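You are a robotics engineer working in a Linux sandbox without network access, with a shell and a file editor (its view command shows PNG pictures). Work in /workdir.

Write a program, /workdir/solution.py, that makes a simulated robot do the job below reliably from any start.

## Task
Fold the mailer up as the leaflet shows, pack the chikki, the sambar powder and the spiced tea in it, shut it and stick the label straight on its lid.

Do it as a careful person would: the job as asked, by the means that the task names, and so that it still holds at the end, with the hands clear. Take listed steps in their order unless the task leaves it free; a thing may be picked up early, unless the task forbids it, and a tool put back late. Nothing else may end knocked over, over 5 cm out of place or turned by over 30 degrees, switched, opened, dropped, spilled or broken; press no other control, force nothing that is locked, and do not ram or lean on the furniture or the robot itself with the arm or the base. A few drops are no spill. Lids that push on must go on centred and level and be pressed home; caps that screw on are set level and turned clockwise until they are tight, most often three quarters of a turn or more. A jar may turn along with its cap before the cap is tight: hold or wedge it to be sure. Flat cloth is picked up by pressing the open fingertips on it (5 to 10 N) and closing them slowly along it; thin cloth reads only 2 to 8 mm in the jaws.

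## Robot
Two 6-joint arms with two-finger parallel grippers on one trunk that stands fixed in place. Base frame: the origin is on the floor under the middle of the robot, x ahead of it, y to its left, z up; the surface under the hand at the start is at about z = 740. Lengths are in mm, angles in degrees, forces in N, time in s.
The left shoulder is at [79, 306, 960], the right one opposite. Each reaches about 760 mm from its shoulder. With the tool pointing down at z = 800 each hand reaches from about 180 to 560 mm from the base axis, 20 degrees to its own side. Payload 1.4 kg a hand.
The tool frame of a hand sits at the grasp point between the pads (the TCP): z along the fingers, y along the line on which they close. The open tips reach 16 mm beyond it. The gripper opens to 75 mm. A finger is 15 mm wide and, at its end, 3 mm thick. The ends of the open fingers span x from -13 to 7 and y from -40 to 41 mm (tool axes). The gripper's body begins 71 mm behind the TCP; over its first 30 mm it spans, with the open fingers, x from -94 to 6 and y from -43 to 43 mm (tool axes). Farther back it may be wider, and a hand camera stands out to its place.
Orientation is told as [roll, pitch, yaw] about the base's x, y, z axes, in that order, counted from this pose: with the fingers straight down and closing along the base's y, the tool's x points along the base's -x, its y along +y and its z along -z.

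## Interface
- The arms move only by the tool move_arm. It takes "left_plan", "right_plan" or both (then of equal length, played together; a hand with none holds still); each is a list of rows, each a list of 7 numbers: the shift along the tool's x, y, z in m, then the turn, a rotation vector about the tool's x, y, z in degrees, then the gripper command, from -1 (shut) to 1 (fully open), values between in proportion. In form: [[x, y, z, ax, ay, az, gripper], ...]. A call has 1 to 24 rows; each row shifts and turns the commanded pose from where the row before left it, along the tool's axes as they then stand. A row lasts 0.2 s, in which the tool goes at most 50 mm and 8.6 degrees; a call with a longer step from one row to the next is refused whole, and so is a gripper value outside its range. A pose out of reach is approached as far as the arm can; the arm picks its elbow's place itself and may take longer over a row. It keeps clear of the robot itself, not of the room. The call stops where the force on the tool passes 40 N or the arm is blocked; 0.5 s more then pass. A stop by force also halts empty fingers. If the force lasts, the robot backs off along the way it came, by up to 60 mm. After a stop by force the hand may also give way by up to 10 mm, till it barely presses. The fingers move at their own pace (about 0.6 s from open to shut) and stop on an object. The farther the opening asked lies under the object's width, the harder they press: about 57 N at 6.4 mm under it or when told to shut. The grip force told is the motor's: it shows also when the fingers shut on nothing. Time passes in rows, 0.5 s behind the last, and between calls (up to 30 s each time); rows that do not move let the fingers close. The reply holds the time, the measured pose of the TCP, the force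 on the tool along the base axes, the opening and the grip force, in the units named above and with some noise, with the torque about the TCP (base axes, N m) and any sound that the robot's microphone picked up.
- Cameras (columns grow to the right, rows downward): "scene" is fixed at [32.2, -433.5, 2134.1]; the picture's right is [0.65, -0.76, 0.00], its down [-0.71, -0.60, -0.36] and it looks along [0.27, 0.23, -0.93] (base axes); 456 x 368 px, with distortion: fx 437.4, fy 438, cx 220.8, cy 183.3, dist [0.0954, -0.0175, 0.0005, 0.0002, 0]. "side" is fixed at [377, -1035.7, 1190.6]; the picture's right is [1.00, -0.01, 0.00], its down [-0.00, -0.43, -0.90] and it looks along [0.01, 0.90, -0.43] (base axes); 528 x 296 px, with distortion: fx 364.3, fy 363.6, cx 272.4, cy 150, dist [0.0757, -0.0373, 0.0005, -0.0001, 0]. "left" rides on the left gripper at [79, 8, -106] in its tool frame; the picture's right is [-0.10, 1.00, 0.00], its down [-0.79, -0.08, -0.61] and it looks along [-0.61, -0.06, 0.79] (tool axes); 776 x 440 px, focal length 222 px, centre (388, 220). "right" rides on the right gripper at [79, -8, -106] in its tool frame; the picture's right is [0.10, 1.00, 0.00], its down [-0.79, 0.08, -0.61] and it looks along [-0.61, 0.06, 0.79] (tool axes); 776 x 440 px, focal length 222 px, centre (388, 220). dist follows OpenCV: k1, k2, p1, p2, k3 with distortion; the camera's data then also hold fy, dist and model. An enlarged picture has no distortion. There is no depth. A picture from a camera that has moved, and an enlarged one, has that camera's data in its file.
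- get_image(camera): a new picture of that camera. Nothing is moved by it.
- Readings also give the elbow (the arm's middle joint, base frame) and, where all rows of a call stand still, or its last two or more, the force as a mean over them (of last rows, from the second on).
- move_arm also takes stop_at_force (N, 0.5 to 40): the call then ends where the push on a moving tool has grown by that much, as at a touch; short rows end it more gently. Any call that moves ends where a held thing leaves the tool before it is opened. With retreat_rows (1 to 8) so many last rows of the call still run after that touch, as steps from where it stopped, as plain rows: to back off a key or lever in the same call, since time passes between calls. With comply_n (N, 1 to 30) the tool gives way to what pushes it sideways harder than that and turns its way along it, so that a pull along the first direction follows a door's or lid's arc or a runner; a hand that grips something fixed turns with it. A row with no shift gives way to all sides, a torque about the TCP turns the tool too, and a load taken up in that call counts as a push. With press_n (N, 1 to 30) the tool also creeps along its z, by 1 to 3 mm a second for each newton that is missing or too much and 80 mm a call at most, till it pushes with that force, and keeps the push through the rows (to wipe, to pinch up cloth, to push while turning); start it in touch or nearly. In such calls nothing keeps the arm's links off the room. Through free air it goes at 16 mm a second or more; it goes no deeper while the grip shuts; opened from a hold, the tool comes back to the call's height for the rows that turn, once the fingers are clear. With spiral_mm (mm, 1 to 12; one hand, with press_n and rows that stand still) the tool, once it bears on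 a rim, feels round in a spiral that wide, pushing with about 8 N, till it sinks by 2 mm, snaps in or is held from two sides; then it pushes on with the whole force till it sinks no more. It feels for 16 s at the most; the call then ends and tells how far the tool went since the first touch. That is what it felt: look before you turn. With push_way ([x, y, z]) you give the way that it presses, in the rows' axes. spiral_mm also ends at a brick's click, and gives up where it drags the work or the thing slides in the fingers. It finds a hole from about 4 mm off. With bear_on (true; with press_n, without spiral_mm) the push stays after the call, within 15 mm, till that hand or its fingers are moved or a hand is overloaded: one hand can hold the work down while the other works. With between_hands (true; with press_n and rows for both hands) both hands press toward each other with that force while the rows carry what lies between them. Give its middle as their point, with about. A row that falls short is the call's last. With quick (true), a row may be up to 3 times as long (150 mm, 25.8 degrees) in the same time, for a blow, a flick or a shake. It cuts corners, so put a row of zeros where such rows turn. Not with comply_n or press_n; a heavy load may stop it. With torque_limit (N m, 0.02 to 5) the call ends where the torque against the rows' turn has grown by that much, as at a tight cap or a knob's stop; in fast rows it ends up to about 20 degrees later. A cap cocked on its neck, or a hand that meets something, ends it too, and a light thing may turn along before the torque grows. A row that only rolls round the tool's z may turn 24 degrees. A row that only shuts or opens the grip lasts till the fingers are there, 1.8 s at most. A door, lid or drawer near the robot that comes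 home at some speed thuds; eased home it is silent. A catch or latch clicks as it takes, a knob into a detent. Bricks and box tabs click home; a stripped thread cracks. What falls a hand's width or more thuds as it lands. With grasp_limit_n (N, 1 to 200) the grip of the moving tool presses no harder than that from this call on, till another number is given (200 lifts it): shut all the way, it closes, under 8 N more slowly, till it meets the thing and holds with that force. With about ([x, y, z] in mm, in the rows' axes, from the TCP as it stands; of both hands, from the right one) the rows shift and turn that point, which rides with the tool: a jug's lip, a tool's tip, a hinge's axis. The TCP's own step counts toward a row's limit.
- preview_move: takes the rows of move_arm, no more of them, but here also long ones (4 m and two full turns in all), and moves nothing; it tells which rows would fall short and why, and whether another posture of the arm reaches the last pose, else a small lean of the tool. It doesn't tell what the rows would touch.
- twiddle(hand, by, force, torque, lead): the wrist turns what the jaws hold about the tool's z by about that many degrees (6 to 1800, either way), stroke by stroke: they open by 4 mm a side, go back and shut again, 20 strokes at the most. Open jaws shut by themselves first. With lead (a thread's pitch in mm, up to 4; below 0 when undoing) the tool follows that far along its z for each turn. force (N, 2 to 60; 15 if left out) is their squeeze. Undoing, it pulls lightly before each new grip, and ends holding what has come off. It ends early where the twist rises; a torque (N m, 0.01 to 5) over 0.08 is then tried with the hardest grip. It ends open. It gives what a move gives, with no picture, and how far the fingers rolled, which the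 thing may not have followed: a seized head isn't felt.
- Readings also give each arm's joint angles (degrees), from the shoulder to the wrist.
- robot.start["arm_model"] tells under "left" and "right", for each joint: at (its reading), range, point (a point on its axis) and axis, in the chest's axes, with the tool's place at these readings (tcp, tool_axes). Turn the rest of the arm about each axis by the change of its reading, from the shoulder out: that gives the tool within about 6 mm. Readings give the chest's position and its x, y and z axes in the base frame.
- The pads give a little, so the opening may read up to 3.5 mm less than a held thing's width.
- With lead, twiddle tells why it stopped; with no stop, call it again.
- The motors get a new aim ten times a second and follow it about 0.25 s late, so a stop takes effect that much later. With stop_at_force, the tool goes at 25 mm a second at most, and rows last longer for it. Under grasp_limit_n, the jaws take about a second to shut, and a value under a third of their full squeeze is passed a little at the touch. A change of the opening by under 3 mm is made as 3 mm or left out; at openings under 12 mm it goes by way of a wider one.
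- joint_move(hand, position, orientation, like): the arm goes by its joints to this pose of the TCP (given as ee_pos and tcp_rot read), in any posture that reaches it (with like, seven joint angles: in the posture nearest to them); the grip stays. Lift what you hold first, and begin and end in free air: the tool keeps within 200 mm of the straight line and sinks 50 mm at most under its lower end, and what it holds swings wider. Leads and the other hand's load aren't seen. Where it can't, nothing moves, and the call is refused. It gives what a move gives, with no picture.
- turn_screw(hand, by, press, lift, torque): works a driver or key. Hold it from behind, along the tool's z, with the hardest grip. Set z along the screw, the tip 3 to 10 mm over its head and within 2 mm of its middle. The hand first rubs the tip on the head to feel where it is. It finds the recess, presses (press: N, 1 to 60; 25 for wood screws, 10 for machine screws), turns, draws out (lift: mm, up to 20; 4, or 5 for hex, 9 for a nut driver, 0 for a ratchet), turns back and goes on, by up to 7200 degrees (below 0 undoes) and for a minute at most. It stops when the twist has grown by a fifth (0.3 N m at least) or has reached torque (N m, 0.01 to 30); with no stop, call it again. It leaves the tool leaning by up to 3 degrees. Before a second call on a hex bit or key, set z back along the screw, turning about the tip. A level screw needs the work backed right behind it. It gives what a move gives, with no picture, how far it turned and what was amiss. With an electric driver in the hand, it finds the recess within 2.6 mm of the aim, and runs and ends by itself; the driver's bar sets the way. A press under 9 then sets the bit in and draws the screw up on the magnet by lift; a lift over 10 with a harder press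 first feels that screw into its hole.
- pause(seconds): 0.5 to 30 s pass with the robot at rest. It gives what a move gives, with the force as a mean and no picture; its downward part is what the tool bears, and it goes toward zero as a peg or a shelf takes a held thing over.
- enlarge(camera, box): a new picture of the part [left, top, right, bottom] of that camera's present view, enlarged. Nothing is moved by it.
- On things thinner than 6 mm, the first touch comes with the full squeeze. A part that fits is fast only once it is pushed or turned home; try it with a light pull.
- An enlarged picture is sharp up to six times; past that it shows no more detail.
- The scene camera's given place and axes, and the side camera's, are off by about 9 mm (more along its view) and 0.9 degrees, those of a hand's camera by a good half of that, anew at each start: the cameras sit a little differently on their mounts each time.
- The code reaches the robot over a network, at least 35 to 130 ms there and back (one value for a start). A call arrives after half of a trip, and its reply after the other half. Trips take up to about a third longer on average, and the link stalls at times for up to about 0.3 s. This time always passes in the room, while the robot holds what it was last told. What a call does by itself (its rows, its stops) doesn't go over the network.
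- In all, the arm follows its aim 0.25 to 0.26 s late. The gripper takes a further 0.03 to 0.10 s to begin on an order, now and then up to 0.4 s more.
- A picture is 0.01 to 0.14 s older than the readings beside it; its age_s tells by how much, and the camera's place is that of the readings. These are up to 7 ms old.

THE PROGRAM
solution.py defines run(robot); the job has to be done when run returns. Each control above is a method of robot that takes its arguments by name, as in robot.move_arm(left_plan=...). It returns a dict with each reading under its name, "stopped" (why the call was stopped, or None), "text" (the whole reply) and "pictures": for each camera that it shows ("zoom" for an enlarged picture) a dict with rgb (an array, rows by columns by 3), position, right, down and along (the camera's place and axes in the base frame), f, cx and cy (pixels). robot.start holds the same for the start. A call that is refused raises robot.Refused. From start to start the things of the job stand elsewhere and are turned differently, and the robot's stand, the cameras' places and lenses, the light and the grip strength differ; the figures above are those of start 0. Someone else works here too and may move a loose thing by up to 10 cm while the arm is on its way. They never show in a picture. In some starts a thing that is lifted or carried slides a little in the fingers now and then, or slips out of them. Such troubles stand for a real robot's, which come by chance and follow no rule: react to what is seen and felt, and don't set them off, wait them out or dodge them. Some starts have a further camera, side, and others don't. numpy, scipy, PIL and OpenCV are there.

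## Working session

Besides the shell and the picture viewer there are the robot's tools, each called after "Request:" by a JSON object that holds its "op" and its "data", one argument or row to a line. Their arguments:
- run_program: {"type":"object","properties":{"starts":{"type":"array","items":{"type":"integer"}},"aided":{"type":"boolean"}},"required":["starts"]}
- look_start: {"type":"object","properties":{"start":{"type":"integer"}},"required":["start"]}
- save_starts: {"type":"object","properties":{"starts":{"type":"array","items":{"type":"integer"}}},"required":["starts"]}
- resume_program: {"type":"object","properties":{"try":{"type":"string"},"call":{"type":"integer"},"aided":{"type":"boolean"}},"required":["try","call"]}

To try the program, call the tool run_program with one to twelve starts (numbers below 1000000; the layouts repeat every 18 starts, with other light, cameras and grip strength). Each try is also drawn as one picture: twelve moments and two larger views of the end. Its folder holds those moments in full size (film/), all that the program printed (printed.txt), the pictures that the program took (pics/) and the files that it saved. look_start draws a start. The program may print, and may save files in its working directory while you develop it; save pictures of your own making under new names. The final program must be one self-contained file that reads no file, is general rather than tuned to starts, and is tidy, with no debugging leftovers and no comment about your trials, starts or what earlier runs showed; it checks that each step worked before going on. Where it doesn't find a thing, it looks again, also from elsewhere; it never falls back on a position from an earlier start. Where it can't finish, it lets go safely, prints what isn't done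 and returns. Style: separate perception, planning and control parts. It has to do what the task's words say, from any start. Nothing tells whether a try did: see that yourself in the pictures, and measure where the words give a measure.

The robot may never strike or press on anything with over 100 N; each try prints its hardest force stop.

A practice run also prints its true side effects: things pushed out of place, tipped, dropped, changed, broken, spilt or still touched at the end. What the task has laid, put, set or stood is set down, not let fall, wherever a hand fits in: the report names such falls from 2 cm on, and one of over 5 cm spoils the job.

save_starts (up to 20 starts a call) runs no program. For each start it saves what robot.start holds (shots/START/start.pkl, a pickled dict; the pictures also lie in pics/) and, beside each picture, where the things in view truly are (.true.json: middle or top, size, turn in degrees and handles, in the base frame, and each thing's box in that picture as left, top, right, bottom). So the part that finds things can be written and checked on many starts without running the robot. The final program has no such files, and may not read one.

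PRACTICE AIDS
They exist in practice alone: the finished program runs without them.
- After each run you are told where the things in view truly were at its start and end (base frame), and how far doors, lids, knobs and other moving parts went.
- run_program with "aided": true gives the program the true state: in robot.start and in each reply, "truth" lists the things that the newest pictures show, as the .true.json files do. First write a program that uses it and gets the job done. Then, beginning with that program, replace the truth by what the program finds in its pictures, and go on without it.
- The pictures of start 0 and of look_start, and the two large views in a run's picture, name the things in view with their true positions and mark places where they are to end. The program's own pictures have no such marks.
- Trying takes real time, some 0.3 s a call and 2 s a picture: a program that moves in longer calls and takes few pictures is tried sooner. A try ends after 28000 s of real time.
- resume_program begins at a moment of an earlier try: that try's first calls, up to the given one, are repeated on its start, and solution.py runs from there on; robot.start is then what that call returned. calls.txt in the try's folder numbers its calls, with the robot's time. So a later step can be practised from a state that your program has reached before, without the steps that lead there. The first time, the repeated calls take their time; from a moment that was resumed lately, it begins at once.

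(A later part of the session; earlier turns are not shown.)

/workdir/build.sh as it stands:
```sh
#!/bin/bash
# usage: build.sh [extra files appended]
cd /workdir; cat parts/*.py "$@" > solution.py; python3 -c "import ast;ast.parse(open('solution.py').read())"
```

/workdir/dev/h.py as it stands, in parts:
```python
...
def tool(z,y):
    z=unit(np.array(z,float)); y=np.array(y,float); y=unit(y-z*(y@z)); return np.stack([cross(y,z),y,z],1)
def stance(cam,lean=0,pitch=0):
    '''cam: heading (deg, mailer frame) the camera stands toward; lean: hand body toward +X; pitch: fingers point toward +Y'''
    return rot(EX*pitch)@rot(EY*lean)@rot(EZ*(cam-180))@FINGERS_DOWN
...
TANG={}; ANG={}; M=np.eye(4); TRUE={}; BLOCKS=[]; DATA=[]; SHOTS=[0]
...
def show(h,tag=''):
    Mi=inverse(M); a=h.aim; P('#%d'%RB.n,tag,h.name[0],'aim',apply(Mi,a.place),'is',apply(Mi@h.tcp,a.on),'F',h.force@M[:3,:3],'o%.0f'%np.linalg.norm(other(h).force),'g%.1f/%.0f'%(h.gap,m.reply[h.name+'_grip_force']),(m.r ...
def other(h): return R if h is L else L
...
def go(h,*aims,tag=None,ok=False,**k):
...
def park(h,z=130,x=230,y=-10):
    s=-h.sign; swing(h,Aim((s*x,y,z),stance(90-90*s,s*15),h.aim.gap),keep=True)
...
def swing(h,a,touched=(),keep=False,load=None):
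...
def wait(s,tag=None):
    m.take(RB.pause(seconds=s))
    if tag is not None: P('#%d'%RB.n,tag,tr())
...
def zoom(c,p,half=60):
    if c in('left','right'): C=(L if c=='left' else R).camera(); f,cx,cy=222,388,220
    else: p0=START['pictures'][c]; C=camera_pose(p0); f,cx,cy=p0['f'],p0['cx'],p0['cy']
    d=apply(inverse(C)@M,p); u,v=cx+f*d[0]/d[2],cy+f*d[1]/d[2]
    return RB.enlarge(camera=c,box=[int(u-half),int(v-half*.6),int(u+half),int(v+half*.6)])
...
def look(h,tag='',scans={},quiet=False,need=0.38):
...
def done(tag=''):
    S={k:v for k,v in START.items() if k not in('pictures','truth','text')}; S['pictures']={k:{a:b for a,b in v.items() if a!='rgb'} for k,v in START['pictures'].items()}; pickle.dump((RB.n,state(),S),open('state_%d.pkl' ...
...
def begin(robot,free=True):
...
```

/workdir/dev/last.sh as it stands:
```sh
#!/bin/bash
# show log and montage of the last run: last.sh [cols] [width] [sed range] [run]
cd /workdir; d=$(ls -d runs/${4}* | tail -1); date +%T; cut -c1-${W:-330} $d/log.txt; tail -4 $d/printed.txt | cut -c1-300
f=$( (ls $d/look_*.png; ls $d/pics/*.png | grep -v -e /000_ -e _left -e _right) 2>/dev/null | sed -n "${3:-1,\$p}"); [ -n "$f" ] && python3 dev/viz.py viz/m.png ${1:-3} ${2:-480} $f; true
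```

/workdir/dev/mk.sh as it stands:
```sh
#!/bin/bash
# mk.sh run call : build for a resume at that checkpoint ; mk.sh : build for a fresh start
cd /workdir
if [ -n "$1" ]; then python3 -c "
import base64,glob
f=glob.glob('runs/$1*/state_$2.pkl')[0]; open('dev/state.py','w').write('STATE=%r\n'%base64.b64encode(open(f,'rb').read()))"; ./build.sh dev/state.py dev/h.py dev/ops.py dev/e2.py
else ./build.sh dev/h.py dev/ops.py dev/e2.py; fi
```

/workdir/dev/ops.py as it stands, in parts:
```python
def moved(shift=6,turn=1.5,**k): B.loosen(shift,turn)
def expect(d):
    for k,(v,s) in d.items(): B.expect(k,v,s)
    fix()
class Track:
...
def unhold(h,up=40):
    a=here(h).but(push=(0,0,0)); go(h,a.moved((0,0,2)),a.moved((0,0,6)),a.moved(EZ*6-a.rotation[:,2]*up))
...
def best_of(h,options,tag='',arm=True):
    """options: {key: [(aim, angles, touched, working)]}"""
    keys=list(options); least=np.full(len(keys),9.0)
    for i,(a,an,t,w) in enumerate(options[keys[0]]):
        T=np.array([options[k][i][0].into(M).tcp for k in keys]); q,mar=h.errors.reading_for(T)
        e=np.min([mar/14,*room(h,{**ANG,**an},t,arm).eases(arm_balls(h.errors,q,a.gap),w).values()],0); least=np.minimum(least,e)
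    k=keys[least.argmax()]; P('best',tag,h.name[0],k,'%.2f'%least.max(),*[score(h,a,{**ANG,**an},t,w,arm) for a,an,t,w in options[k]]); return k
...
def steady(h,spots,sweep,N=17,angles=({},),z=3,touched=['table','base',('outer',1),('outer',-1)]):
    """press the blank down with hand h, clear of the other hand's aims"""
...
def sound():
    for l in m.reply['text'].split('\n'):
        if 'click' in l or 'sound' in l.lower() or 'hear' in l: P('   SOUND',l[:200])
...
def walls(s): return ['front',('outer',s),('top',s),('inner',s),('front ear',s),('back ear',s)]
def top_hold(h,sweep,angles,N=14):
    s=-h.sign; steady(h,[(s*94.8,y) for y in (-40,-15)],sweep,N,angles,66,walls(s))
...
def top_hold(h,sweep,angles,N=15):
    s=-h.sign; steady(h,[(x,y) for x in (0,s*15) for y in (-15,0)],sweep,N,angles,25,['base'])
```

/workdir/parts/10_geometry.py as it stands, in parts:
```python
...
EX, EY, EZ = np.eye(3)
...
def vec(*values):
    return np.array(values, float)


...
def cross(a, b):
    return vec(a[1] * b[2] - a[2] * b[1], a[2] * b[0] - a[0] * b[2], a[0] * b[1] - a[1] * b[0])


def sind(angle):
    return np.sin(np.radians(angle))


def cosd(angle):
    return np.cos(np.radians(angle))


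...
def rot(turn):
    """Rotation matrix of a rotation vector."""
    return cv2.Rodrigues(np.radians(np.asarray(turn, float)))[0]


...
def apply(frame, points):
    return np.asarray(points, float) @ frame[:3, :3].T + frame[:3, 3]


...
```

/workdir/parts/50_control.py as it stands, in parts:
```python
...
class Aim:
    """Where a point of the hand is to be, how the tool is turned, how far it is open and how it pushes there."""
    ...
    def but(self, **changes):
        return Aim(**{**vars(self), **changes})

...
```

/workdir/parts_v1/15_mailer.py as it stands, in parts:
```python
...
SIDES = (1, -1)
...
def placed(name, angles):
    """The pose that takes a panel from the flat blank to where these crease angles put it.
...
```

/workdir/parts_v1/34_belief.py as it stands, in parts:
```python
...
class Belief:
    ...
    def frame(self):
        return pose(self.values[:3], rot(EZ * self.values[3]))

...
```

```bash
cd /workdir; W=220 dev/last.sh 3 480
```

```text
13:58:07
bend w+ r ((120, 180), -150, 1, -25, -25) 0.45reach 1.51reach 2.38reach 2.69w+ 2.69w+ 2.42fe+ 1.42fe+ 1.53front 1.08reach
steady l 0.87 (-15, -15) t36>-157 c-148
#403 steady l err [-3.9 -3.1 -1.9] rot [-0.2  0.9  0.2] off [-0.6 -1.9  0.7] F [-0.5 -0.  14.1] g0.0 T[347, 22, 741] y-91.0 t0 back=90 lid=-23
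#412  r aim [ 74.2  54.1 131. ] is [ 74.9  53.9 130. ] F [ 2.1 -0.7  0. ] o15 g2.1/59  T[347, 22, 741] y-91.0 t0 back=90 lid=-24 w+=110 flap=-20
#417 look bent r q0.75/149/0 d [-1.2  2.9 -0. ] E[347.4  18.3 738.1 -91.4] back=91 flap=-19 w+=63 w-=93 T[348, 22, 741] y-91.0 t0 back=89 w+=60
== #417  E[347.4  18.3 738.1 -91.4] back=91 flap=-19 w+=63 w-=93
best roll wing r (25, -10, -1) 1.04 1.58reach 1.57reach 1.55reach 1.54reach 1.35reach 1.16reach 1.03lid
#420 look wing r q0.77/203/0 d [ 1.  -1.  -1.3] E[347.4  18.6 738.2 -91.3] back=91 flap=-19 w+=61 w-=93 T[348, 22, 741] y-91.0 t0 back=89 w-=93 w+=60
#422 70 r err [-1.8 -2.2  1.2] rot [-0.4  0.2  0.5] off [0.8 2.9 0.8] F [ 1.1  3.6 -2.3] g74.9 T[348, 22, 741] y-91.0 t0 back=89 w-=93 w+=73
#423 90 r err [-1.8  1.1  0.1] rot [-0.3  0.2  0.1] off [1.9 2.3 0.8] F [ 1.7  1.3 -1. ] g74.9 T[348, 22, 741] y-91.0 t0 back=89 w-=93 w+=90
#424 110 r err [1.4 5.3 2. ] rot [1.1 0.2 0.1] off [ 1.1 -0.9 -0.5] F [ 1.5 -2.4  0.8] g74.9 T[348, 22, 741] y-91.0 t0 back=89 lid=-2 w+=106 flap=-20
#425 125 r err [-0.4 -1.   1.6] rot [0.4 0.3 0.1] off [ 1.3 -0.3 -1.4] F [ 1.7  0.2 -0.6] g46.9 T[348, 22, 741] y-91.0 t0 back=89 lid=-5 w+=117 flap=-20
#426 140 r err [1.7 0.4 0.5] rot [ 0.3  0.4 -0.1] off [ 0.3 -0.5 -1.8] F [ 3.2  1.2 -0.6] g28.3 T[348, 22, 741] y-91.0 t0 back=90 w-=93 w+=138 flap=-20
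#427 158 r err [ 1.3  1.3 -0.6] rot [ 0.5  0.3 -0.1] off [-0.5 -1.3 -1.4] F [ 2.4 -0.   0.5] g18.9 T[348, 22, 741] y-91.0 t0 back=90 w+=156 flap=-20
#428 again r err [-0.6 -1.1 -1.9] rot [ 0.4  0.3 -0. ] off [-0.2 -0.7 -0.3] F [ 1.6 -0.2  0.1] g18.2 T[348, 22, 741] y-91.0 t0 back=90 w-=93 w+=158 flap=-20
#429 look squeezed r q0.78/148/0 d [ 1.7  1.4 -0.7] E[347.1  19.3 738.2 -91.3] back=91 flap=-19 w+=160 w-=93 T[348, 22, 741] y-91.0 t0 back=90 w-=93 w+=158 flap=-20
#431  r aim [ 50.7  43.3 134.2] is [ 50.5  43.4 133.9] F [1.9 1.3 0.1] o15 g18.2/1  T[348, 22, 741] y-91.0 t0 back=90 w+=158 flap=-20
#433 look wing done r q0.79/168/0 d [-1.3 -2.1 -0.9] E[348.   18.2 738.2 -91.1] back=90 lid=-3 flap=-20 w+=88 w-=93 T[348, 22, 741] y-91.0 t0 back=90 lid=-4 w+=89
== #433  E[348.   18.2 738.2 -91.1] back=90 lid=-3 flap=-20 w+=88 w-=93
bend flap r ((0, 272), -140, 1, -36, -36) 0.29reach 1.23reach 1.17reach 1.38reach 1.60flap 1.60flap 1.60flap 0.41reach 1.22reach
steady l 0.12 (-15, -15) t48>-159 c-168
#436 look steady l q0.53/213/0 d [ 1.5 -0.2  0.1] E[347.6  19.  738.3 -90.9] back=90 lid=-4 flap=-19 w+=87 w-=93 T[348, 22, 741] y-91.0 t0 back=90 w-=93 lid=-4 w+=89
#438 steady l err [-1.5 -2.8 -2.8] rot [ 0.   0.4 -0. ] off [-0.2 -0.6  0.7] F [ 0.9  1.  13.7] g0.0 T[348, 22, 741] y-91.0 t0 back=90 lid=-4 w+=89
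#442 None MARGIN 3 r aim [ 26.8  94.5 231.1] is [ 26.2  93.2 231.5] F [ 1.5 -7.3 -1.5] o14 g33.9/0  T[348, 22, 741] y-91.0 t0 back=90 w-=93 lid=-4 flap=-20
  arms gap 6
#448  r aim [ -0.3  97.4 160. ] is [  2.   98.1 164.9] F [ 1.6 -0.5  2.1] o14 g2.1/59  T[348, 22, 741] y-91.0 t0 back=86 w-=93 lid=-31 w+=89 flap=117
  arms gap 1
#449 None MARGIN 0 r aim [ -0.8   1.  178.8] is [  2.    7.7 183.8] F [3.  4.8 3.2] o14 g2.1/59  T[347, 22, 741] y-91.0 t0 back=90 w-=93 lid=10 w+=88 flap=72
#453 look bent r q0.78/171/0 d [-1.4 -0.6 -0.3] E[347.8  19.  738.6 -91.6] back=90 lid=-3 flap=65 w+=88 w-=93 T[347, 22, 741] y-91.0 t0 back=90 lid=-3 w+=88 flap=66
== #453  E[347.8  19.  738.6 -91.6] back=90 lid=-3 flap=65 w+=88 w-=93
best tuck r (0, 20, -15) 1.39 1.60front 1.49flap 1.51front 1.39flap 1.32flap 1.27flap
steady l 0.97 (-95.5, 0) t48>167 c-83
#457 look steady l q0.66/294/0 d [-0.9  0.7 -0.7] E[347.5  18.6 738.6 -91.6] back=90 lid=-3 flap=66 w+=88 w-=94 T[347, 22, 741] y-91.0 t0 back=90 w-=93 lid=-3 w+=88 flap=66
#459 steady l err [-1.2 -0.4 -4.2] rot [0.1 0.8 0.2] off [-0.4 -2.3  1.7] F [ 0.1 -0.4 14.3] g0.0 T[347, 22, 741] y-91.0 t0 back=90 w-=93 lid=-3 w+=88 flap=66
#461 look tuck r q0.74/186/0 d [ 0.  -2.3 -1.3] E[347.8  18.5 738.7 -91.6] back=90 lid=-3 flap=66 w+=89 w-=94 T[347, 22, 741] y-91.0 t0 back=90 w-=93 lid=-3 w+=88 flap=66
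#464 (46, 70.87960744433096, 30) r err [ 0.9  4.7 10.5] rot [ 1.4  0.2 -0.1] off [-0.9 -2.3 -2.8] F [-2.1  1.2  3.8] g32.9 T[347, 22, 741] y-91.0 t0 back=91 w-=93 lid=34 w+=88 flap=78
#465 (52, 85, 36) r err [ 2.7 -8.  10.3] rot [ 0.7 -0.9  0.1] off [-2.5  2.5 -8.9] F [ 1.6 -7.9  8.6] g43.4 T[347, 22, 741] y-91.0 t0 back=87 w-=93 lid=51 w+=88 flap=88
#466 (55, 100, 40) r err [16.9 -2.1 -7.5] rot [-1.  -3.7 -0.5] off [-12.6   3.8  -4.4] F [ 2.5 -6.3  5.9] g51.1 T[388, 26, 741] y-70.0 t0 back=87 w-=93 lid=69 w+=88 flap=87
#467 (58, 116, 40) r err [11.5 23.7  8.3] rot [ 3.9 -4.5 -2. ] off [-19.5 -10.4  -9.4] F [ 3.4 -5.6  4.8] g47.6 T[415, 41, 741] y-53.0 t0 back=86 w-=93 lid=65 w+=88 flap=86
#468 again r err [ 9.5 20.6  6.5] rot [ 6.2 -4.9 -3. ] off [-25.2 -22.8 -13.3] F [ 1.9 -0.8  3.6] g47.9 T[415, 41, 741] y-53.0 t0 back=87 w-=93 lid=64 w+=88 flap=84
#470 (62, 114, 39) r err [ 7.5 12.4  2.3] rot [ 7.1 -6.3 -2.9] off [-29.7 -30.  -14.7] F [ 3.6 -0.9  3.5] g51.1 T[415, 41, 741] y-53.0 t0 back=88 w-=93 lid=67 w+=88 flap=83
#471 (68, 109, 36) r err [-7.7 -2.3 -2.2] rot [ 6.1 -4.2 -2.1] off [-25.1 -28.6 -13.4] F [ 2.9 -2.8  3.8] g53.5 T[415, 41, 741] y-53.0 t0 back=88 w-=93 lid=68 w+=88 flap=92
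along 64.58576396023597
#473 free r err [  1.7 -15.1 -19.5] rot [-1.8 -1.9 -0.3] off [ -7.5  -8.6 -13.4] F [-2.6 -0.6  1.2] g74.5 T[417, 43, 741] y-51.0 t0 back=90 w-=93 lid=68 w+=89 flap=86
#474 80 r err [ -1.4 -14.7 -22.6] rot [-1.6 -1.1 -0.2] off [-6.8 -1.2 -2.1] F [-4.1  1.5 -0.7] g74.5 T[417, 43, 741] y-51.0 t0 back=90 w-=93 lid=38 w+=89 flap=67
#475 home r err [  5.7 -19.  -34.3] rot [-5.7 -2.2 -0.1] off [-6.8 -1.2 -2.1] F [ 2.6 -0.6  0.7] g74.5 T[417, 43, 741] y-51.0 t0 back=90 w-=93 lid=38 w+=89 flap=66
#476  r aim [-21.8 -32.2  63.6] is [ -9.4 -50.3  31.5] F [ 0.4 -0.4 -0.5] o14 g74.5/0  T[417, 43, 741] y-51.0 t0 back=90 w-=93 lid=38 w+=89 flap=66
#480 look shut r q0.03/159/0 d [0. 0. 0.] E[347.8  18.5 738.7 -91.6] back=90 lid=86 flap=90 w+=89 w-=94 T[417, 43, 741] y-51.0 t0 back=90 w-=93 lid=38 w+=89 flap=66
HALT lost
```

```bash
cd /workdir; cat >> dev/ops.py <<'EOF'
def flap_roll(F,l,k,r=43,off=0,load=1,gap=None):
    x,tau,psi,cam=k; ang={**ANG,'lid':l,'flap':F}; Ld=placed('lid',ang); Fl=placed('flap',ang); Q=Ld[:3,:3]; tau=tau*np.interp(F,(120,170),(1,0.3))
    tip=apply(Fl,(x,236.6+r,-off)); Rt=Q@tool((-sind(psi),-cosd(psi)*cosd(tau),-cosd(psi)*sind(tau)),EZ*cam); f=np.sign(Rt[:,1]@Q[:,2])
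    if gap is None: gap=min(75,((tip-apply(Ld,(0,180,0)))@Q[:,2])/abs(Rt[:,1]@Q[:,2])+np.interp(F,(90,115,135),(75,14,0)))
    N=Fl[:3,2]*290*np.clip((F-ANG['flap'])/52,0,1)/r*load; N=N-Q[:,2]*(N@Q[:,2])*np.interp(F,(115,135),(0,1))
    return Aim(tip,Rt,gap,(0,f*(gap/2+np.interp(F,(70,130),(2.5,0))),16),N)
def roll_flap(h,top=178,hold=10):
    s=-h.sign; l0=ANG['lid']; F0=ANG['flap']; Fs=[85,100,115,130,145,160,top]
    O={k:[(flap_roll(F0,l0,k,off=14,load=0),{},['flap','lid'],45)]+[(flap_roll(F,l0,k,load=0),{'flap':F},['flap','lid'],70) for F in Fs] for k in itertools.product((0,s*15),(0,10),(0,s*10,s*20),SIDES)}
    k=best_of(h,O,'roll flap',False)
    top_hold(other(h),[o[0] for o in O[k]],[{},{'flap':90},{'flap':130}])
    first=lambda off:flap_roll(ANG['flap'],ANG['lid'],k,off=off,load=0)
    swing(h,first(35),keep=True); look(h,'flap'); l0=ANG['lid']; T=Track(h); T(first(10)); last=ANG['flap']
    for F in Fs:
        T(*[flap_roll(t,l0,k) for t in np.linspace(last,F,4)[1:]],gain=0.5,step=8,tag=F); last=F
    T(*[flap_roll(top,l0,k).but(gap=0,place=apply(flap_roll(top,l0,k).tcp,(0,0,16)),on=(0,0,16))]*4,gain=0,tag='shut'); wait(hold); zoom('side',(0,40,130),70); show(h)
    go(h,*[flap_roll(F,l0,k,load=0).moved(T.off/2) for F in (170,150,130)],flap_roll(110,l0,k,load=0),flap_roll(95,l0,k,load=0),flap_roll(95,l0,k,load=0,off=50),step=15)
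    expect({'flap':(103,6)}); moved(2,1); look(h,'flap done'); wait(5); show(h)
EOF
cat > dev/e2.py <<'EOF'
def main(robot):
    begin(robot)
    BLOCKS[:]=[b for b in BLOCKS if np.linalg.norm(b.frame[:2,3]-M[:2,3])>100]
    roll_flap(R); done()
EOF
dev/mk.sh 073 453
```

```text
(no output)
```

Request:
{"op": "resume_program", "data": {
  "try": "073_start10",
  "call": 453,
  "aided": true
}}

```text
start 10: the program ran to its end; ended at 833 s after 22 calls; force stops 0; side effects: parcel tea is still touched; picture: runs/074_start10/film.png
truly, at the start (base frame, mm): mailer middle [391.0, -20.0, 741.0], turned -73.0 degrees; chikki middle [373.0, -516.0, 749.0], turned -139.0 degrees; mailer inside top [395.0, -19.0, 743.0], turned -73.0 degrees; sambar powder middle [370.0, 331.0, 751.0], turned 179.0 degrees; spiced tea middle [294.0, -304.0, 751.0], turned -154.0 degrees; label middle [545.0, -311.0, 815.0], turned -74.0 degrees; mailer right front ear middle [341.0, -162.0, 741.0], turned to -0.0 degrees (shut 90.0, open 0.0); mailer right wall top middle [439.0, -178.0, 741.0], turned to 0.0 degrees (shut 90.0, open 0.0); mailer right inner wall middle [449.0, -210.0, 741.0], turned to 0.0 degrees (shut 90.0, open 0.0); mailer right outer wall middle [429.0, -144.0, 741.0], turned to -0.0 degrees (shut 90.0, open 0.0); mailer left inner wall middle [333.0, 170.0, 741.0], turned to 0.0 degrees (shut 90.0, open 0.0); mailer front wall middle [304.0, -46.0, 741.0], turned to 0.0 degrees (shut 90.0, open 0.0); mailer left wall top middle [343.0, 138.0, 741.0], turned to 0.0 degrees (shut 90.0, open 0.0); mailer right back ear middle [511.0, -110.0, 741.0], turned to 0.0 degrees (shut 90.0, open 0.0); label feeder middle [581.0, -300.0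, 777.0], turned -74.0 degrees; mailer left outer wall middle [353.0, 104.0, 741.0], turned to -0.0 degrees (shut 90.0, open 0.0)
truly, at the end (base frame, mm): mailer middle [347.0, 22.0, 741.0], turned -91.0 degrees; chikki middle [350.0, -35.0, 752.0], turned -180.0 degrees; mailer inside top [351.0, 22.0, 743.0], turned -91.0 degrees; sambar powder middle [357.0, 81.0, 754.0], turned -178.0 degrees; spiced tea middle [351.0, 18.0, 754.0], turned 179.0 degrees; label middle [545.0, -311.0, 815.0], turned -74.0 degrees; mailer front wall middle [288.0, 24.0, 773.0], turned to 89.7 degrees (shut 90.0, open 0.0); mailer back wall middle [407.0, 21.0, 773.0], turned to 89.5 degrees (shut 90.0, open 0.0); mailer left inner wall middle [349.0, 114.0, 775.0], turned to 98.5 degrees (shut 90.0, open 0.0); mailer tuck flap middle [388.0, 22.0, 914.0], turned to 104.2 degrees (shut 90.0, open 0.0); mailer left outer wall middle [350.0, 121.0, 773.0], turned to 89.6 degrees (shut 90.0, open 0.0); mailer left front ear middle [317.0, 118.0, 772.0], turned to 89.5 degrees (shut 90.0, open 0.0); mailer left wall top middle [350.0, 118.0, 805.0], turned to 80.7 degrees (shut 90.0, open 0.0); mailer left back ear middle [382.0, 117.0, 772.0], turned to 89.5 degrees (shut 90.0, open 0.0); mailer lid middle [411.0, 21.0, 862.0], turned to -3.8 degrees (shut 90.0, open 0.0); mailer right inner wall middle [345.0, -69.0, 775.0], turned to 98.8 degrees (shut 90.0, open 0.0)
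truly, parts that move: mailer right front ear turns from 90 (shut) to 0 (open) degrees: -0 at the start, -0 to -0 on the way, -0 at the end; mailer right wall top turns from 90 (shut) to 0 (open) degrees: 0 at the start, 0 to 80.4 on the way, 80.4 at the end; mailer right inner wall turns from 90 (shut) to 0 (open) degrees: 0 at the start, 0 to 99.7 on the way, 98.8 at the end; mailer right outer wall turns from 90 (shut) to 0 (open) degrees: -0 at the start, -0 to 89.6 on the way, 89.6 at the end; mailer left inner wall turns from 90 (shut) to 0 (open) degrees: 0 at the start, 0 to 98.6 on the way, 98.5 at the end; mailer front wall turns from 90 (shut) to 0 (open) degrees: 0 at the start, 0 to 89.7 on the way, 89.7 at the end; mailer left wall top turns from 90 (shut) to 0 (open) degrees: 0 at the start, 0 to 80.7 on the way, 80.7 at the end; mailer right back ear turns from 90 (shut) to 0 (open) degrees: 0 at the start, 0 to 0 on the way, 0 at the end
```

```bash
cd /workdir; W=220 dev/last.sh 3 480
```

```text
14:08:35
best roll flap r (15, 10, 20, 1) 1.49 1.56reach 1.82fe+ 1.81fe+ 1.75fe+ 1.76fe+ 1.82fe+ 1.64flap 1.49flap
steady l 0.54 (-15, 0) t24>-90 c-180
#457 look steady l q0.66/112/0 d [ 1.9 -0.4 -0.2] E[347.8  19.4 738.7 -91.5] back=90 lid=-3 flap=65 w+=88 w-=95 T[347, 22, 741] y-91.0 t0 back=90 lid=-3 w-=93
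#459 steady l err [-0.9 -4.1 -2. ] rot [-0.4  0.1 -0.3] off [-0.5 -4.1 -1.5] F [ 0.5  0.2 17.2] g0.0 T[347, 22, 741] y-91.0 t0 back=90 lid=-3 w-=93
#461 look flap r q0.86/127/0 d [ 1.7 -1.4  0.9] E[347.9  19.8 738.8 -91.5] back=90 lid=-3 flap=66 w+=89 w-=95 T[347, 22, 741] y-91.0 t0 flap=66 back=90 lid=-3 w-=93
#463 85 r err [ 1.8 -2.7  1.1] rot [-0.9 -0.4 -0.1] off [-1.1  2.7  2.9] F [-3.6  3.7  2.9] g74.9 T[347, 22, 741] y-91.0 t0 flap=83 back=90 w+=88
#464 100 r err [ 2.3 -2.  -3.3] rot [-1.2 -1.3 -0.1] off [-2.2  3.7  4.5] F [-0.3 -0.2  2.8] g74.9 T[347, 22, 741] y-91.0 t0 flap=104 back=90 w+=88
#465 115 r err [ 1.9  8.6 -4.4] rot [ 0.4 -1.3 -0.5] off [-3.2 -0.6  6.7] F [-1.6  1.8  3.8] g56.3 T[347, 22, 741] y-91.0 t0 flap=126 back=90 w+=88 lid=-2
#466 130 r err [ 1.8 -3.5 -1.7] rot [-1.1 -1.3 -0.4] off [-4.   1.2  7.6] F [ 2.4 -2.5  3.2] g39.5 T[347, 22, 741] y-91.0 t0 flap=133 back=90 w+=88 lid=4
#467 145 r err [ 1.9 -7.6  4.4] rot [-1.7 -1.8 -0.2] off [-5.   5.   5.4] F [ 4.2 -4.7  3.5] g27.3 T[347, 22, 741] y-91.0 t0 flap=139 back=90 w+=88 lid=5
#468 160 r err [ 0.4 -0.8  6.7] rot [-1.2 -1.2 -0.5] off [-5.1  5.4  2. ] F [-3.1  2.7  4.7] g16.8 T[347, 22, 741] y-91.0 t0 flap=158 back=90 w+=88
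#469 178 r err [ 0.1 -2.   8.6] rot [-1.3 -0.9 -0.4] off [-5.2  6.4 -2.3] F [ 3.  -3.9  2.4] g6.6 T[347, 22, 741] y-91.0 t0 flap=172 back=90 w+=88
#470 shut r err [ 0.3 -1.7  8.3] rot [-1.3 -0.9 -0.4] off [-5.2  6.4 -2.3] F [-0.5  1.   8.1] g6.6 T[347, 22, 741] y-91.0 t0 flap=172 back=90 w+=88
#472  r aim [  9.8  69.5 133.9] is [ 15.2  61.3 144.5] F [-0.7 -0.2  7.1] o16 g6.6/29  T[347, 22, 741] y-91.0 t0 flap=172 back=90 w+=88
#474 look flap done r q0.88/153/0 d [-1.3 -0.8  0.2] E[348.7  18.9 738.8 -91.7] back=89 lid=-4 flap=106 w+=89 w-=95 T[347, 22, 741] y-91.0 t0 flap=104 back=90 lid=-4
#475  r aim [ 13.8  21.5 229.5] is [ 11.6  19.9 228. ] F [ 1.  -1.5 -0.3] o16 g74.9/0  T[347, 22, 741] y-91.0 t0 flap=104 back=90 lid=-4
== #475  E[348.7  18.9 738.8 -91.7] back=89 lid=-4 flap=106 w+=89 w-=95
```

```bash
cd /workdir; cat >> dev/ops.py <<'EOF'
def lid_aim(l,k,along=None,F=None,r=36,load=1,off=0,gap=75):
    x,psi,cam=k; ang={'back':90,'lid':l,'flap':F or 90}; Ld=placed('lid',ang); n=Ld[:3,2]
    Rt=rot(EX*np.interp(l,(0,30,70,90),(3,15,15,0)))@rot(EY*psi)@stance(cam); f=np.sign(Rt[1,1]); across=f*Rt[:,1]; push=np.zeros(3)
    if F is None: tip=apply(Ld,(x,121.7+along,-off))
    else:
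        Fl=placed('flap',ang); p=apply(Fl,(x,236.6+r,0)); gap=((apply(Ld,(0,180,0))-p)@n)/(across@n); tip=p+across*gap; along=(tip-vec(0,59,64.2))@Ld[:3,1]; push=Fl[:3,2]*max(F-ANG['flap'],0)*4.3/r
    return Aim(tip,Rt,gap,(0,f*(gap/2+np.interp(l,(20,90),(0,1.5))),16),load*(push+n*np.interp(l,(0,12,90),(0,300,360))/along))
def shut(h,nudge=115):
    s=-h.sign; l0=ANG['lid']; F0=ANG['flap']
    path=lambda k:[(l,lid_aim(l,k,100)) for l in (l0,20,40)]+[(l,lid_aim(l,k,F=F,r=r)) for l,F,r in ((48,F0-8,26),(54,nudge,34),(62,nudge,36),(71,nudge-4,31))]+[(80,lid_aim(80,k,85)),(90,lid_aim(90,k,95))]
    O={k:[(a,{'lid':l},['flap','lid','front'],40) for l,a in path(k)] for k in itertools.product((0,s*15),(0,s*10,s*20),(0,180))}
    k=best_of(h,O,'shut',False); top_hold(other(h),[o[0] for o in O[k][:3]],[{},{'lid':25},{'lid':42}])
    swing(h,lid_aim(l0,k,140,off=20,load=0),keep=True); T=Track(h); T(lid_aim(l0,k,100,off=12,load=0))
    for a,b in ((l0,20),(20,40)): T(*[lid_aim(l,k,100) for l in np.linspace(a,b,5)[1:]],gain=0.5,step=8,tag=b)
    unhold(other(h),110); show(h); park(other(h)); show(h)
    for l,a in path(k)[3:7]:
        T(a,gain=0.5,step=6,tag=l)
        if l in(62,71): zoom('side',(0,-30,90),50)
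    T(lid_aim(80,k,85),gain=0.5,step=8,tag=80); T(lid_aim(90,k,95),gain=0,step=4,tag=90); sound(); T(lid_aim(90,k,95,load=2.5),gain=0,tag='home'); sound(); wait(4); show(h); zoom('side',(0,-30,70),50)
    go(h,lid_aim(90,k,95,load=0),lid_aim(90,k,95,load=0,off=70),tag='off'); wait(10); zoom('side',(0,0,70),60); show(h); expect({'lid':(TANG['lid'],6)}); moved(4,2); look(h,'shut')
EOF
cat > dev/e2.py <<'EOF'
def main(robot):
    begin(robot)
    BLOCKS[:]=[b for b in BLOCKS if np.linalg.norm(b.frame[:2,3]-M[:2,3])>100]
    shut(R); done()
EOF
dev/mk.sh 074 475
```

```text
(no output)
```

Request:
{"op": "resume_program", "data": {
  "try": "074_start10",
  "call": 475,
  "aided": true
}}

```text
start 10: the program ran to its end; ended at 856 s after 13 calls; force stops 0; side effects: none; picture: runs/075_start10/film.png
truly, at the start (base frame, mm): mailer middle [391.0, -20.0, 741.0], turned -73.0 degrees; chikki middle [373.0, -516.0, 749.0], turned -139.0 degrees; mailer inside top [395.0, -19.0, 743.0], turned -73.0 degrees; sambar powder middle [370.0, 331.0, 751.0], turned 179.0 degrees; spiced tea middle [294.0, -304.0, 751.0], turned -154.0 degrees; label middle [545.0, -311.0, 815.0], turned -74.0 degrees; mailer right front ear middle [341.0, -162.0, 741.0], turned to -0.0 degrees (shut 90.0, open 0.0); mailer right wall top middle [439.0, -178.0, 741.0], turned to 0.0 degrees (shut 90.0, open 0.0); mailer right inner wall middle [449.0, -210.0, 741.0], turned to 0.0 degrees (shut 90.0, open 0.0); mailer right outer wall middle [429.0, -144.0, 741.0], turned to -0.0 degrees (shut 90.0, open 0.0); mailer left inner wall middle [333.0, 170.0, 741.0], turned to 0.0 degrees (shut 90.0, open 0.0); mailer front wall middle [304.0, -46.0, 741.0],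 turned to 0.0 degrees (shut 90.0, open 0.0); mailer left wall top middle [343.0, 138.0, 741.0], turned to 0.0 degrees (shut 90.0, open 0.0); mailer right back ear middle [511.0, -110.0, 741.0], turned to 0.0 degrees (shut 90.0, open 0.0); label feeder middle [581.0, -300.0, 777.0], turned -74.0 degrees; mailer left outer wall middle [353.0, 104.0, 741.0], turned to -0.0 degrees (shut 90.0, open 0.0)
truly, at the end (base frame, mm): mailer middle [302.0, 38.0, 741.0], turned -94.0 degrees; chikki middle [299.0, -20.0, 752.0], turned 178.0 degrees; mailer inside top [306.0, 37.0, 743.0], turned -94.0 degrees; sambar powder middle [314.0, 96.0, 754.0], turned 179.0 degrees; spiced tea middle [304.0, 33.0, 754.0], turned 175.0 degrees; label middle [545.0, -311.0, 815.0], turned -74.0 degrees; mailer tuck flap middle [322.0, 36.0, 909.0], turned to 103.8 degrees (shut 90.0, open 0.0); mailer left wall top middle [309.0, 132.0, 805.0], turned to 80.8 degrees (shut 90.0, open 0.0); mailer left lid wing middle [337.0, 121.0, 860.0], turned to 92.7 degrees (shut 90.0, open 0.0); mailer lid middle [354.0, 34.0, 862.0], turned to 4.3 degrees (shut 90.0, open 0.0); mailer left inner wall middle [308.0, 129.0, 775.0], turned to 98.5 degrees (shut 90.0, open 0.0); mailer left outer wall middle [309.0, 136.0, 773.0], turned to 89.6 degrees (shut 90.0, open 0.0); mailer left front ear middle [276.0, 135.0, 771.0], turned to 89.5 degrees (shut 90.0, open 0.0); mailer front wall middle [243.0, 42.0, 773.0], turned to 90.9 degrees (shut 90.0, open 0.0); mailer back wall middle [360.0, 33.0, 773.0], turned to 91.2 degrees (shut 90.0, open 0.0); mailer right lid wing middle [324.0, -52.0, 860.0], turned to 88.4 degrees (shut 90.0, open 0.0)
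truly, parts that move: mailer right front ear turns from 90 (shut) to 0 (open) degrees: -0 at the start, -0 to -0 on the way, -0 at the end; mailer right wall top turns from 90 (shut) to 0 (open) degrees: 0 at the start, 0 to 80.5 on the way, 80.5 at the end; mailer right inner wall turns from 90 (shut) to 0 (open) degrees: 0 at the start, 0 to 98.8 on the way, 98.7 at the end; mailer right outer wall turns from 90 (shut) to 0 (open) degrees: -0 at the start, -0 to 89.6 on the way, 89.6 at the end; mailer left inner wall turns from 90 (shut) to 0 (open) degrees: 0 at the start, 0 to 98.5 on the way, 98.5 at the end; mailer front wall turns from 90 (shut) to 0 (open) degrees: 0 at the start, 0 to 91.2 on the way, 90.9 at the end; mailer left wall top turns from 90 (shut) to 0 (open) degrees: 0 at the start, 0 to 80.8 on the way, 80.8 at the end; mailer right back ear turns from 90 (shut) to 0 (open) degrees: 0 at the start, 0 to 0 on the way, 0 at the end
```

```bash
cd /workdir; W=220 dev/last.sh 3 480
```

```text
14:14:09
best shut r (15, 10, 0) 1.08 1.41flap 1.29front 1.57front 1.37front 1.32front 1.25flap 1.08flap 1.51front 1.32front
steady l -0.50 (0, -15) t48>-90 c-180
#478 look steady l q0.66/192/0 d [0.4 0.8 1.2] E[348.9  19.4 738.8 -92.1] back=90 lid=-3 flap=105 w+=88 w-=96 T[347, 22, 741] y-91.0 t0 back=90 flap=104
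#480 steady l err [ 5.8  7.  19. ] rot [ 5.1 -2.1  1.1] off [-4.4 -4.2 -9.4] F [-2.6 -3.3 15.6] g0.0 T[347, 22, 741] y-91.0 t0 back=90 flap=104 lid=-4
  arms gap 7
#483 20 r err [ 1.6 -9.4 -5.3] rot [-2.1 -0.8  0.6] off [-0.   6.3  5.4] F [-1.8  2.9  1.8] g74.9 T[347, 22, 742] y-91.0 t0 back=91 flap=104 lid=25 w+=88
  arms gap -3
#484 40 r err [ 1.9 18.9 15.3] rot [-1.6 -0.5  0.1] off [-1.  -3.2 -2.2] F [-1.6  2.8  1.6] g74.9 T[347, 22, 742] y-91.0 t0 back=91 flap=104 lid=25 w+=88
#485  r aim [ 15.    2.2 147.2] is [ 16.9  14.5 157. ] F [-0.4  3.5  2. ] o2 g74.9/0  left hand out of reach, approached as far as the arm can: row 6 (row 6: the arm would meet the other arm; short by 10.0 mm and 2.0 deg
  route room -12 4 2.33reach
  DESYNC left [177.6  69.3  22.7  52.2 -17.6  -0.8]
d); m.resync(h)
                                                                                   ~~~~~~~~^^^
  File "solution.py", line 1026, in resync
    self.take(self.robot.joint_move(hand=hand.name, position=hand.command[:3, 3].tolist(),
              ~~~~~~~~~~~~~~~~~~~~~^^^^^^^^^^^^^^^^^^^^^^^^^^^^^^^^^^^^^^^^^^^^^^^^^^^^^^^
                                    orientation=[float(a) for a in told_angles(hand.command)]))
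                                    ^^^^^^^^^^^^^^^^^^^^^^^^^^^^^^^^^^^^^^^^^^^^^^^^^^^^^^^^^^
  File "solution.py", line 1048, in f
    s.n+=1; r=getattr(s.r,k)(**a); s.last=r; upd(r); return r
              ~~~~~~~~~~~~~~^^^^^
           ~~~~~~~~~~~~^^
Refused: it found no way there; nothing moved
```

```bash
cd /workdir; cat >> dev/ops.py <<'EOF'
def clip(l,F,k,r=43,tilt=None,load=1,off=0,wide=0,rest=66,down=0):
    """one fingertip on the flap, the other on the lid's back; tilt: of the tool toward the front"""
    x,psi,cam=k; ang={'back':90,'lid':l,'flap':F}; Ld=placed('lid',ang); Fl=placed('flap',ang); n=Ld[:3,2]
    Rt=rot(EX*(l if tilt is None else tilt))@rot(EY*psi)@stance(cam); f=np.sign(Rt[:,1]@n); across=f*Rt[:,1]
    tip=apply(Fl,(x,236.6+r,-off)); gap=min(75,((tip-apply(Ld,(0,180,0)))@n)/(across@n)+wide)
    N=Fl[:3,2]*290*np.clip((F-rest)/(0.6*rest+11),0,1)/r; top=tip-across*gap; hinge=vec(x,59,64.2)
    lever=cross(top-hinge,n)[0]; want=np.interp(l,(0,12),(0,300))-cross(tip-hinge,N)[0]
    push=N+n*max(want/lever,0)*np.interp(wide,(0,14),(1,0))
    return Aim(tip,Rt,gap,(0,f*(gap/2+np.interp(F,(70,130),(2.5,0))),16),load*push)
def shut(h,hold=8,nudge=116):
    s=-h.sign; l0=ANG['lid']; F0=ANG['flap']; L1=8
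    def path(k):
        roll=[(np.interp(F,(F0,100),(l0+2,L1)),F) for F in (85,100,115,130,145,160,174)]
        w=[(l,F,clip(l,F,k,wide=np.interp(F,(85,100,115),(50,14,0)),rest=F0)) for l,F in roll]
        for l in (L1,20,32,44):
            a=clip(l,174,k); w.append((l,174,a.but(gap=0,place=apply(a.tcp,(0,0,16)),on=vec(0,0,16),push=-EZ*3)))
        return w+[(l,F,clip(l,F,k,r,t,rest=103)) for l,F,r,t in ((45,150,42,38),(48,130,40,28),(54,nudge,38,20),(62,nudge,37,17),(71,nudge-4,31,15))]+[(80,95,lid_aim(80,k,85)),(90,95,lid_aim(90,k,95))]
    O={k:[(clip(l0,F0,k,off=14,wide=50),{},['flap','lid'],45)]+[(a,{'lid':l,'flap':F},['flap','lid','front'],70) for l,F,a in path(k)] for k in itertools.product((0,-s*15),(0,s*10,s*20),(0,180))}
    k=best_of(h,O,'shut',False)
    steady(other(h),[(-s*95.5,y) for y in (0,-20)],[o[0] for o in O[k]],15,[{'lid':l} for l in (l0,30,60,90)],66,walls(-s))
    first=lambda off:clip(ANG['lid'],ANG['flap'],k,off=off,load=0,wide=50)
    swing(h,first(35),keep=True); look(h,'flap'); l0=ANG['lid']; F0=ANG['flap']; T=Track(h); T(first(10)); w=path(k)
    for l,F,a in w[:7]: T(a,gain=0.4*(F<150),step=5,tag=F)
    T(*[w[7][2]]*3,gain=0,tag='shut'); T.off*=0.3; T(*[x[2] for x in w[8:11]],gain=0,step=5,turn=3,tag='leaned'); wait(hold); zoom('side',(0,0,110),70); show(h)
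    for l,F,a in w[11:16]:
        T(a,gain=0.5,step=6,tag=(l,F))
        if l in(62,71): zoom('side',(0,-30,90),50)
    T(lid_aim(80,k,85),gain=0.5,step=8,tag=80); T(lid_aim(90,k,95),gain=0,step=4,tag=90); sound(); T(lid_aim(90,k,95,load=2.5),gain=0,tag='home'); sound(); wait(4); show(h); zoom('side',(0,-30,70),50)
    go(h,lid_aim(90,k,95,load=0),lid_aim(90,k,95,load=0,off=70),tag='off'); unhold(other(h)); wait(10); zoom('side',(0,0,70),60); show(h); expect({'lid':(TANG['lid'],6),'flap':(100,3)}); moved(4,2); look(h,'shut')
EOF
cat > dev/e2.py <<'EOF'
def main(robot):
    begin(robot)
    BLOCKS[:]=[b for b in BLOCKS if np.linalg.norm(b.frame[:2,3]-M[:2,3])>100]
    shut(R); done()
EOF
dev/mk.sh 073 453
```

```text
(no output)
```

Request:
{"op": "resume_program", "data": {
  "try": "073_start10",
  "call": 453,
  "aided": true
}}

```text
start 10: the program ran to its end; ended at 855 s after 37 calls; force stops 0; side effects: none; picture: runs/076_start10/film.png
truly, at the start (base frame, mm): mailer middle [391.0, -20.0, 741.0], turned -73.0 degrees; chikki middle [373.0, -516.0, 749.0], turned -139.0 degrees; mailer inside top [395.0, -19.0, 743.0], turned -73.0 degrees; sambar powder middle [370.0, 331.0, 751.0], turned 179.0 degrees; spiced tea middle [294.0, -304.0, 751.0], turned -154.0 degrees; label middle [545.0, -311.0, 815.0], turned -74.0 degrees; mailer right front ear middle [341.0, -162.0, 741.0], turned to -0.0 degrees (shut 90.0, open 0.0); mailer right wall top middle [439.0, -178.0, 741.0], turned to 0.0 degrees (shut 90.0, open 0.0); mailer right inner wall middle [449.0, -210.0, 741.0], turned to 0.0 degrees (shut 90.0, open 0.0); mailer right outer wall middle [429.0, -144.0, 741.0], turned to -0.0 degrees (shut 90.0, open 0.0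); mailer left inner wall middle [333.0, 170.0, 741.0], turned to 0.0 degrees (shut 90.0, open 0.0); mailer front wall middle [304.0, -46.0, 741.0], turned to 0.0 degrees (shut 90.0, open 0.0); mailer left wall top middle [343.0, 138.0, 741.0], turned to 0.0 degrees (shut 90.0, open 0.0); mailer right back ear middle [511.0, -110.0, 741.0], turned to 0.0 degrees (shut 90.0, open 0.0); label feeder middle [581.0, -300.0, 777.0], turned -74.0 degrees; mailer left outer wall middle [353.0, 104.0, 741.0], turned to -0.0 degrees (shut 90.0, open 0.0)
truly, at the end (base frame, mm): mailer middle [347.0, 22.0, 741.0], turned -91.0 degrees; chikki middle [350.0, -35.0, 752.0], turned -180.0 degrees; mailer inside top [351.0, 22.0, 743.0], turned -91.0 degrees; sambar powder middle [357.0, 81.0, 754.0], turned -178.0 degrees; spiced tea middle [351.0, 18.0, 754.0], turned 179.0 degrees; label middle [545.0, -311.0, 815.0], turned -74.0 degrees; mailer tuck flap middle [299.0, 24.0, 840.0], turned to 103.6 degrees (shut 90.0, open 0.0); mailer left lid wing middle [346.0, 109.0, 816.0], turned to 91.9 degrees (shut 90.0, open 0.0); mailer left wall top middle [349.0, 118.0, 805.0], turned to 81.1 degrees (shut 90.0, open 0.0); mailer left outer wall middle [350.0, 121.0, 773.0], turned to 89.6 degrees (shut 90.0, open 0.0); mailer left inner wall middle [349.0, 114.0, 775.0], turned to 98.2 degrees (shut 90.0, open 0.0); mailer lid middle [357.0, 22.0, 835.0], turned to 56.4 degrees (shut 90.0, open 0.0); mailer front wall middle [288.0, 24.0, 773.0], turned to 89.5 degrees (shut 90.0, open 0.0); mailer right lid wing middle [341.0, -65.0, 816.0], turned to 88.6 degrees (shut 90.0, open 0.0); mailer right wall top middle [345.0, -73.0, 805.0], turned to 80.5 degrees (shut 90.0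, open 0.0); mailer right inner wall middle [345.0, -69.0, 775.0], turned to 98.7 degrees (shut 90.0, open 0.0)
truly, parts that move: mailer right front ear turns from 90 (shut) to 0 (open) degrees: -0 at the start, -0 to -0 on the way, -0 at the end; mailer right wall top turns from 90 (shut) to 0 (open) degrees: 0 at the start, 0 to 80.5 on the way, 80.5 at the end; mailer right inner wall turns from 90 (shut) to 0 (open) degrees: 0 at the start, 0 to 98.8 on the way, 98.7 at the end; mailer right outer wall turns from 90 (shut) to 0 (open) degrees: -0 at the start, -0 to -0 on the way, -0 at the end; mailer left inner wall turns from 90 (shut) to 0 (open) degrees: 0 at the start, 0 to 98.5 on the way, 98.2 at the end; mailer front wall turns from 90 (shut) to 0 (open) degrees: 0 at the start, 0 to 89.7 on the way, 89.5 at the end; mailer left wall top turns from 90 (shut) to 0 (open) degrees: 0 at the start, 0 to 81.1 on the way, 81.1 at the end; mailer right back ear turns from 90 (shut) to 0 (open) degrees: 0 at the start, 0 to 0 on the way, 0 at the end
```

```bash
cd /workdir; W=220 dev/last.sh 3 480
```

```text
14:20:00
best shut r (0, 20, 0) 0.43 0.43reach 1.73front 1.55front 1.53front 1.54front 1.57front 1.57flap 1.48flap 1.48flap 1.33front 1.48flap 1.48flap 1.67flap 1.67front 1.63front 1.45front 1.38front 1.60front 1.37front
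steady l 1.21 (-95.5, -20) t48>-176 c-89
#456 look steady l q0.59/264/0 d [-0.9  0.3 -0.2] E[347.5  18.1 738.6 -91.7] back=90 lid=-2 flap=65 w+=88 w-=93 T[347, 22, 741] y-91.0 t0 flap=66 back=90 w+=88 lid=-3 w-=93
#458 steady l err [-2.3  4.1 -3. ] rot [-0.1  1.1  0.4] off [-0.3  2.1  2.6] F [-0.5 -0.1 13.8] g0.0 T[347, 22, 741] y-91.0 t0 flap=66 back=90 w+=88 lid=-3 w-=93
swing margin right -5 [ 38.   55.6  19.8  93.3  18.2 -49.2]
#461 look flap r q0.85/72/0 d [ 0.8 -2.7 -0.6] E[347.9  18.3 738.8 -91.7] back=90 lid=-2 flap=65 w+=87 w-=93 T[347, 22, 741] y-91.0 t0 flap=66 back=90 w+=88 lid=-3 w-=93
#463 85 r err [ 1.  -4.4 -0.4] rot [-0.9 -0.2  0.3] off [0.4 1.3 3. ] F [-1.7  2.   1.4] g73.1 T[347, 22, 741] y-91.0 t0 flap=84 back=90 w+=88 lid=7 w-=93
#464 100 r err [ 1.4  2.7 -2.9] rot [-0.2 -0.7 -0.3] off [-0.2  0.2  4.2] F [-2.6  0.5  3.1] g57.7 T[347, 22, 741] y-91.0 t0 flap=105 back=90 w+=88 lid=9 w-=93
#465 115 r err [ 1.5 -3.3 -5.3] rot [-0.5 -1.  -0.2] off [-0.8  1.6  6.3] F [ 0.4 -1.7  1.3] g40.9 T[347, 22, 741] y-91.0 t0 flap=117 back=90 w+=88 lid=13 w-=93
#466 130 r err [ 2.3 -6.9 -2.5] rot [-1.6 -1.4  0.2] off [-1.7  4.3  7.3] F [ 0.3 -1.8  3.9] g34.3 T[347, 22, 741] y-91.0 t0 flap=127 back=90 w+=88 lid=16 w-=93
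#467 145 r err [ 2.1 -8.1  3.9] rot [-2.3 -1.   0.2] off [-2.5  7.6  5.8] F [ 1.2 -3.1  3.9] g25.9 T[347, 22, 741] y-91.0 t0 flap=138 back=90 w+=88 lid=15 w-=93
#468 160 r err [ 1.1 -9.5  7.1] rot [-2.8 -1.2  0.2] off [-2.5  7.6  5.8] F [ 2.2 -2.8  3.4] g17.1 T[347, 22, 741] y-91.0 t0 flap=153 back=91 w+=88 lid=15 w-=93
#469 174 r err [ 0.4 -7.5  9.5] rot [-2.7 -0.9  0.4] off [-2.5  7.6  5.8] F [ 4.6 -4.1  2.5] g6.6 T[347, 22, 741] y-91.0 t0 flap=172 back=91 w+=88 lid=12 w-=93
#470 shut r err [ 1.  -2.4  9. ] rot [-2.2 -1.2  0.1] off [-2.5  7.6  5.8] F [ 2.  -2.5  5.3] g6.3 T[347, 22, 741] y-91.0 t0 flap=172 back=90 w+=88 lid=11 w-=93
#471 leaned r err [ 2.2 -4.3  4.3] rot [-0.2 -0.7 -0.5] off [-0.8  2.3  1.7] F [ 3.1 -5.7  7.5] g6.3 T[347, 22, 741] y-91.0 t0 flap=172 back=88 w+=88 lid=49 w-=93
#473  r aim [ -0.8   9.4 116.4] is [  2.    3.  118.6] F [ 2.4 -4.7  8.1] o13 g6.3/26  T[348, 23, 741] y-91.0 t0 flap=172 back=88 w+=88 lid=49 w-=93
#474 (45, 150) r err [ 1.6 -2.8 -2.1] rot [-1.1 -0.8  0.3] off [-1.6  3.7  2.8] F [ 0.4 -0.8 -0.4] g22.8 T[347, 22, 741] y-91.0 t0 flap=150 back=91 w+=88 lid=48 w-=93
#475 (48, 130) r err [ 1.7  1.7 -2.2] rot [-0.6 -0.7  0.3] off [-2.4  2.8  3.9] F [ 0.8 -0.8  2.1] g35.3 T[347, 22, 741] y-91.0 t0 flap=132 back=91 w+=88 lid=48 w-=93
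#476 (54, 116) r err [ 1.7  1.2 -0.5] rot [-0.2 -1.2  0.1] off [-3.3  2.2  4.2] F [ 1.8 -2.2  2.5] g43.8 T[347, 22, 741] y-91.0 t0 flap=117 back=91 w+=88 lid=53 w-=93
#477 (62, 116) r err [ 0.9 -1.8  0.8] rot [-0.7 -1.2  0.1] off [-3.7  3.1  3.8] F [ 1.5 -1.7  2.7] g50.0 T[347, 22, 741] y-91.0 t0 flap=112 w+=88 lid=62 w-=93
#479 (71, 112) r err [ 1.3 -5.1 -3. ] rot [-1.3 -1.5  0.4] off [-4.4  5.7  5.3] F [ 1.  -1.   2.4] g56.3 T[347, 22, 741] y-91.0 t0 flap=103 w+=89 lid=76 w-=93
#481 80 r err [-0.   7.1  1.1] rot [ 0.3 -1.1 -0.2] off [-4.4  2.1  4.7] F [-3.   2.9  0.1] g74.9 T[347, 22, 741] y-91.0 t0 flap=103 w+=89 lid=79 w-=93
#482 90 r err [-0.5  7.7  3. ] rot [ 1.7 -0.8 -0.5] off [-4.4  2.1  4.7] F [0.9 0.4 3.3] g74.9 T[347, 22, 741] y-91.0 t0 flap=103 w+=89 lid=88 w-=92
#483 home r err [ 1.5  3.8 -3.5] rot [ 0.2 -1.4 -0.5] off [-4.4  2.1  4.7] F [-0.8  2.6  5.5] g74.9 T[347, 22, 741] y-91.0 t0 flap=101 w+=89 lid=92 w-=92
#484  r aim [ -4.4 -33.9  70.4] is [  1.3 -32.2  62.2] F [-0.6  1.8  6.9] o13 g74.9/0  T[347, 22, 741] y-91.0 t0 flap=101 w+=89 lid=92 w-=92
#486 off r aim [  0.  -36.  135.7] is [  1.1 -33.  135.5] F [ 1.4 -0.4 -2.3] o13 g74.9/0  T[347, 22, 741] y-91.0 t0 flap=104 back=91 w+=89 lid=56 w-=92
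#489  r aim [  0.  -36.  135.7] is [  0.3 -33.5 135.7] F [ 0.5  1.2 -1.2] o1 g74.9/0  T[347, 22, 741] y-91.0 t0 flap=104 w+=89 lid=56 w-=92
#490 look shut r q0.86/141/0 d [ 2.  -2.4  1.6] E[350.5  19.5 738.8 -91.7] back=91 lid=58 flap=103 w+=89 w-=93 T[347, 22, 741] y-91.0 t0 flap=104 w+=89 lid=56 w-=92
== #490  E[350.5  19.5 738.8 -91.7] back=91 lid=58 flap=103 w+=89 w-=93
```

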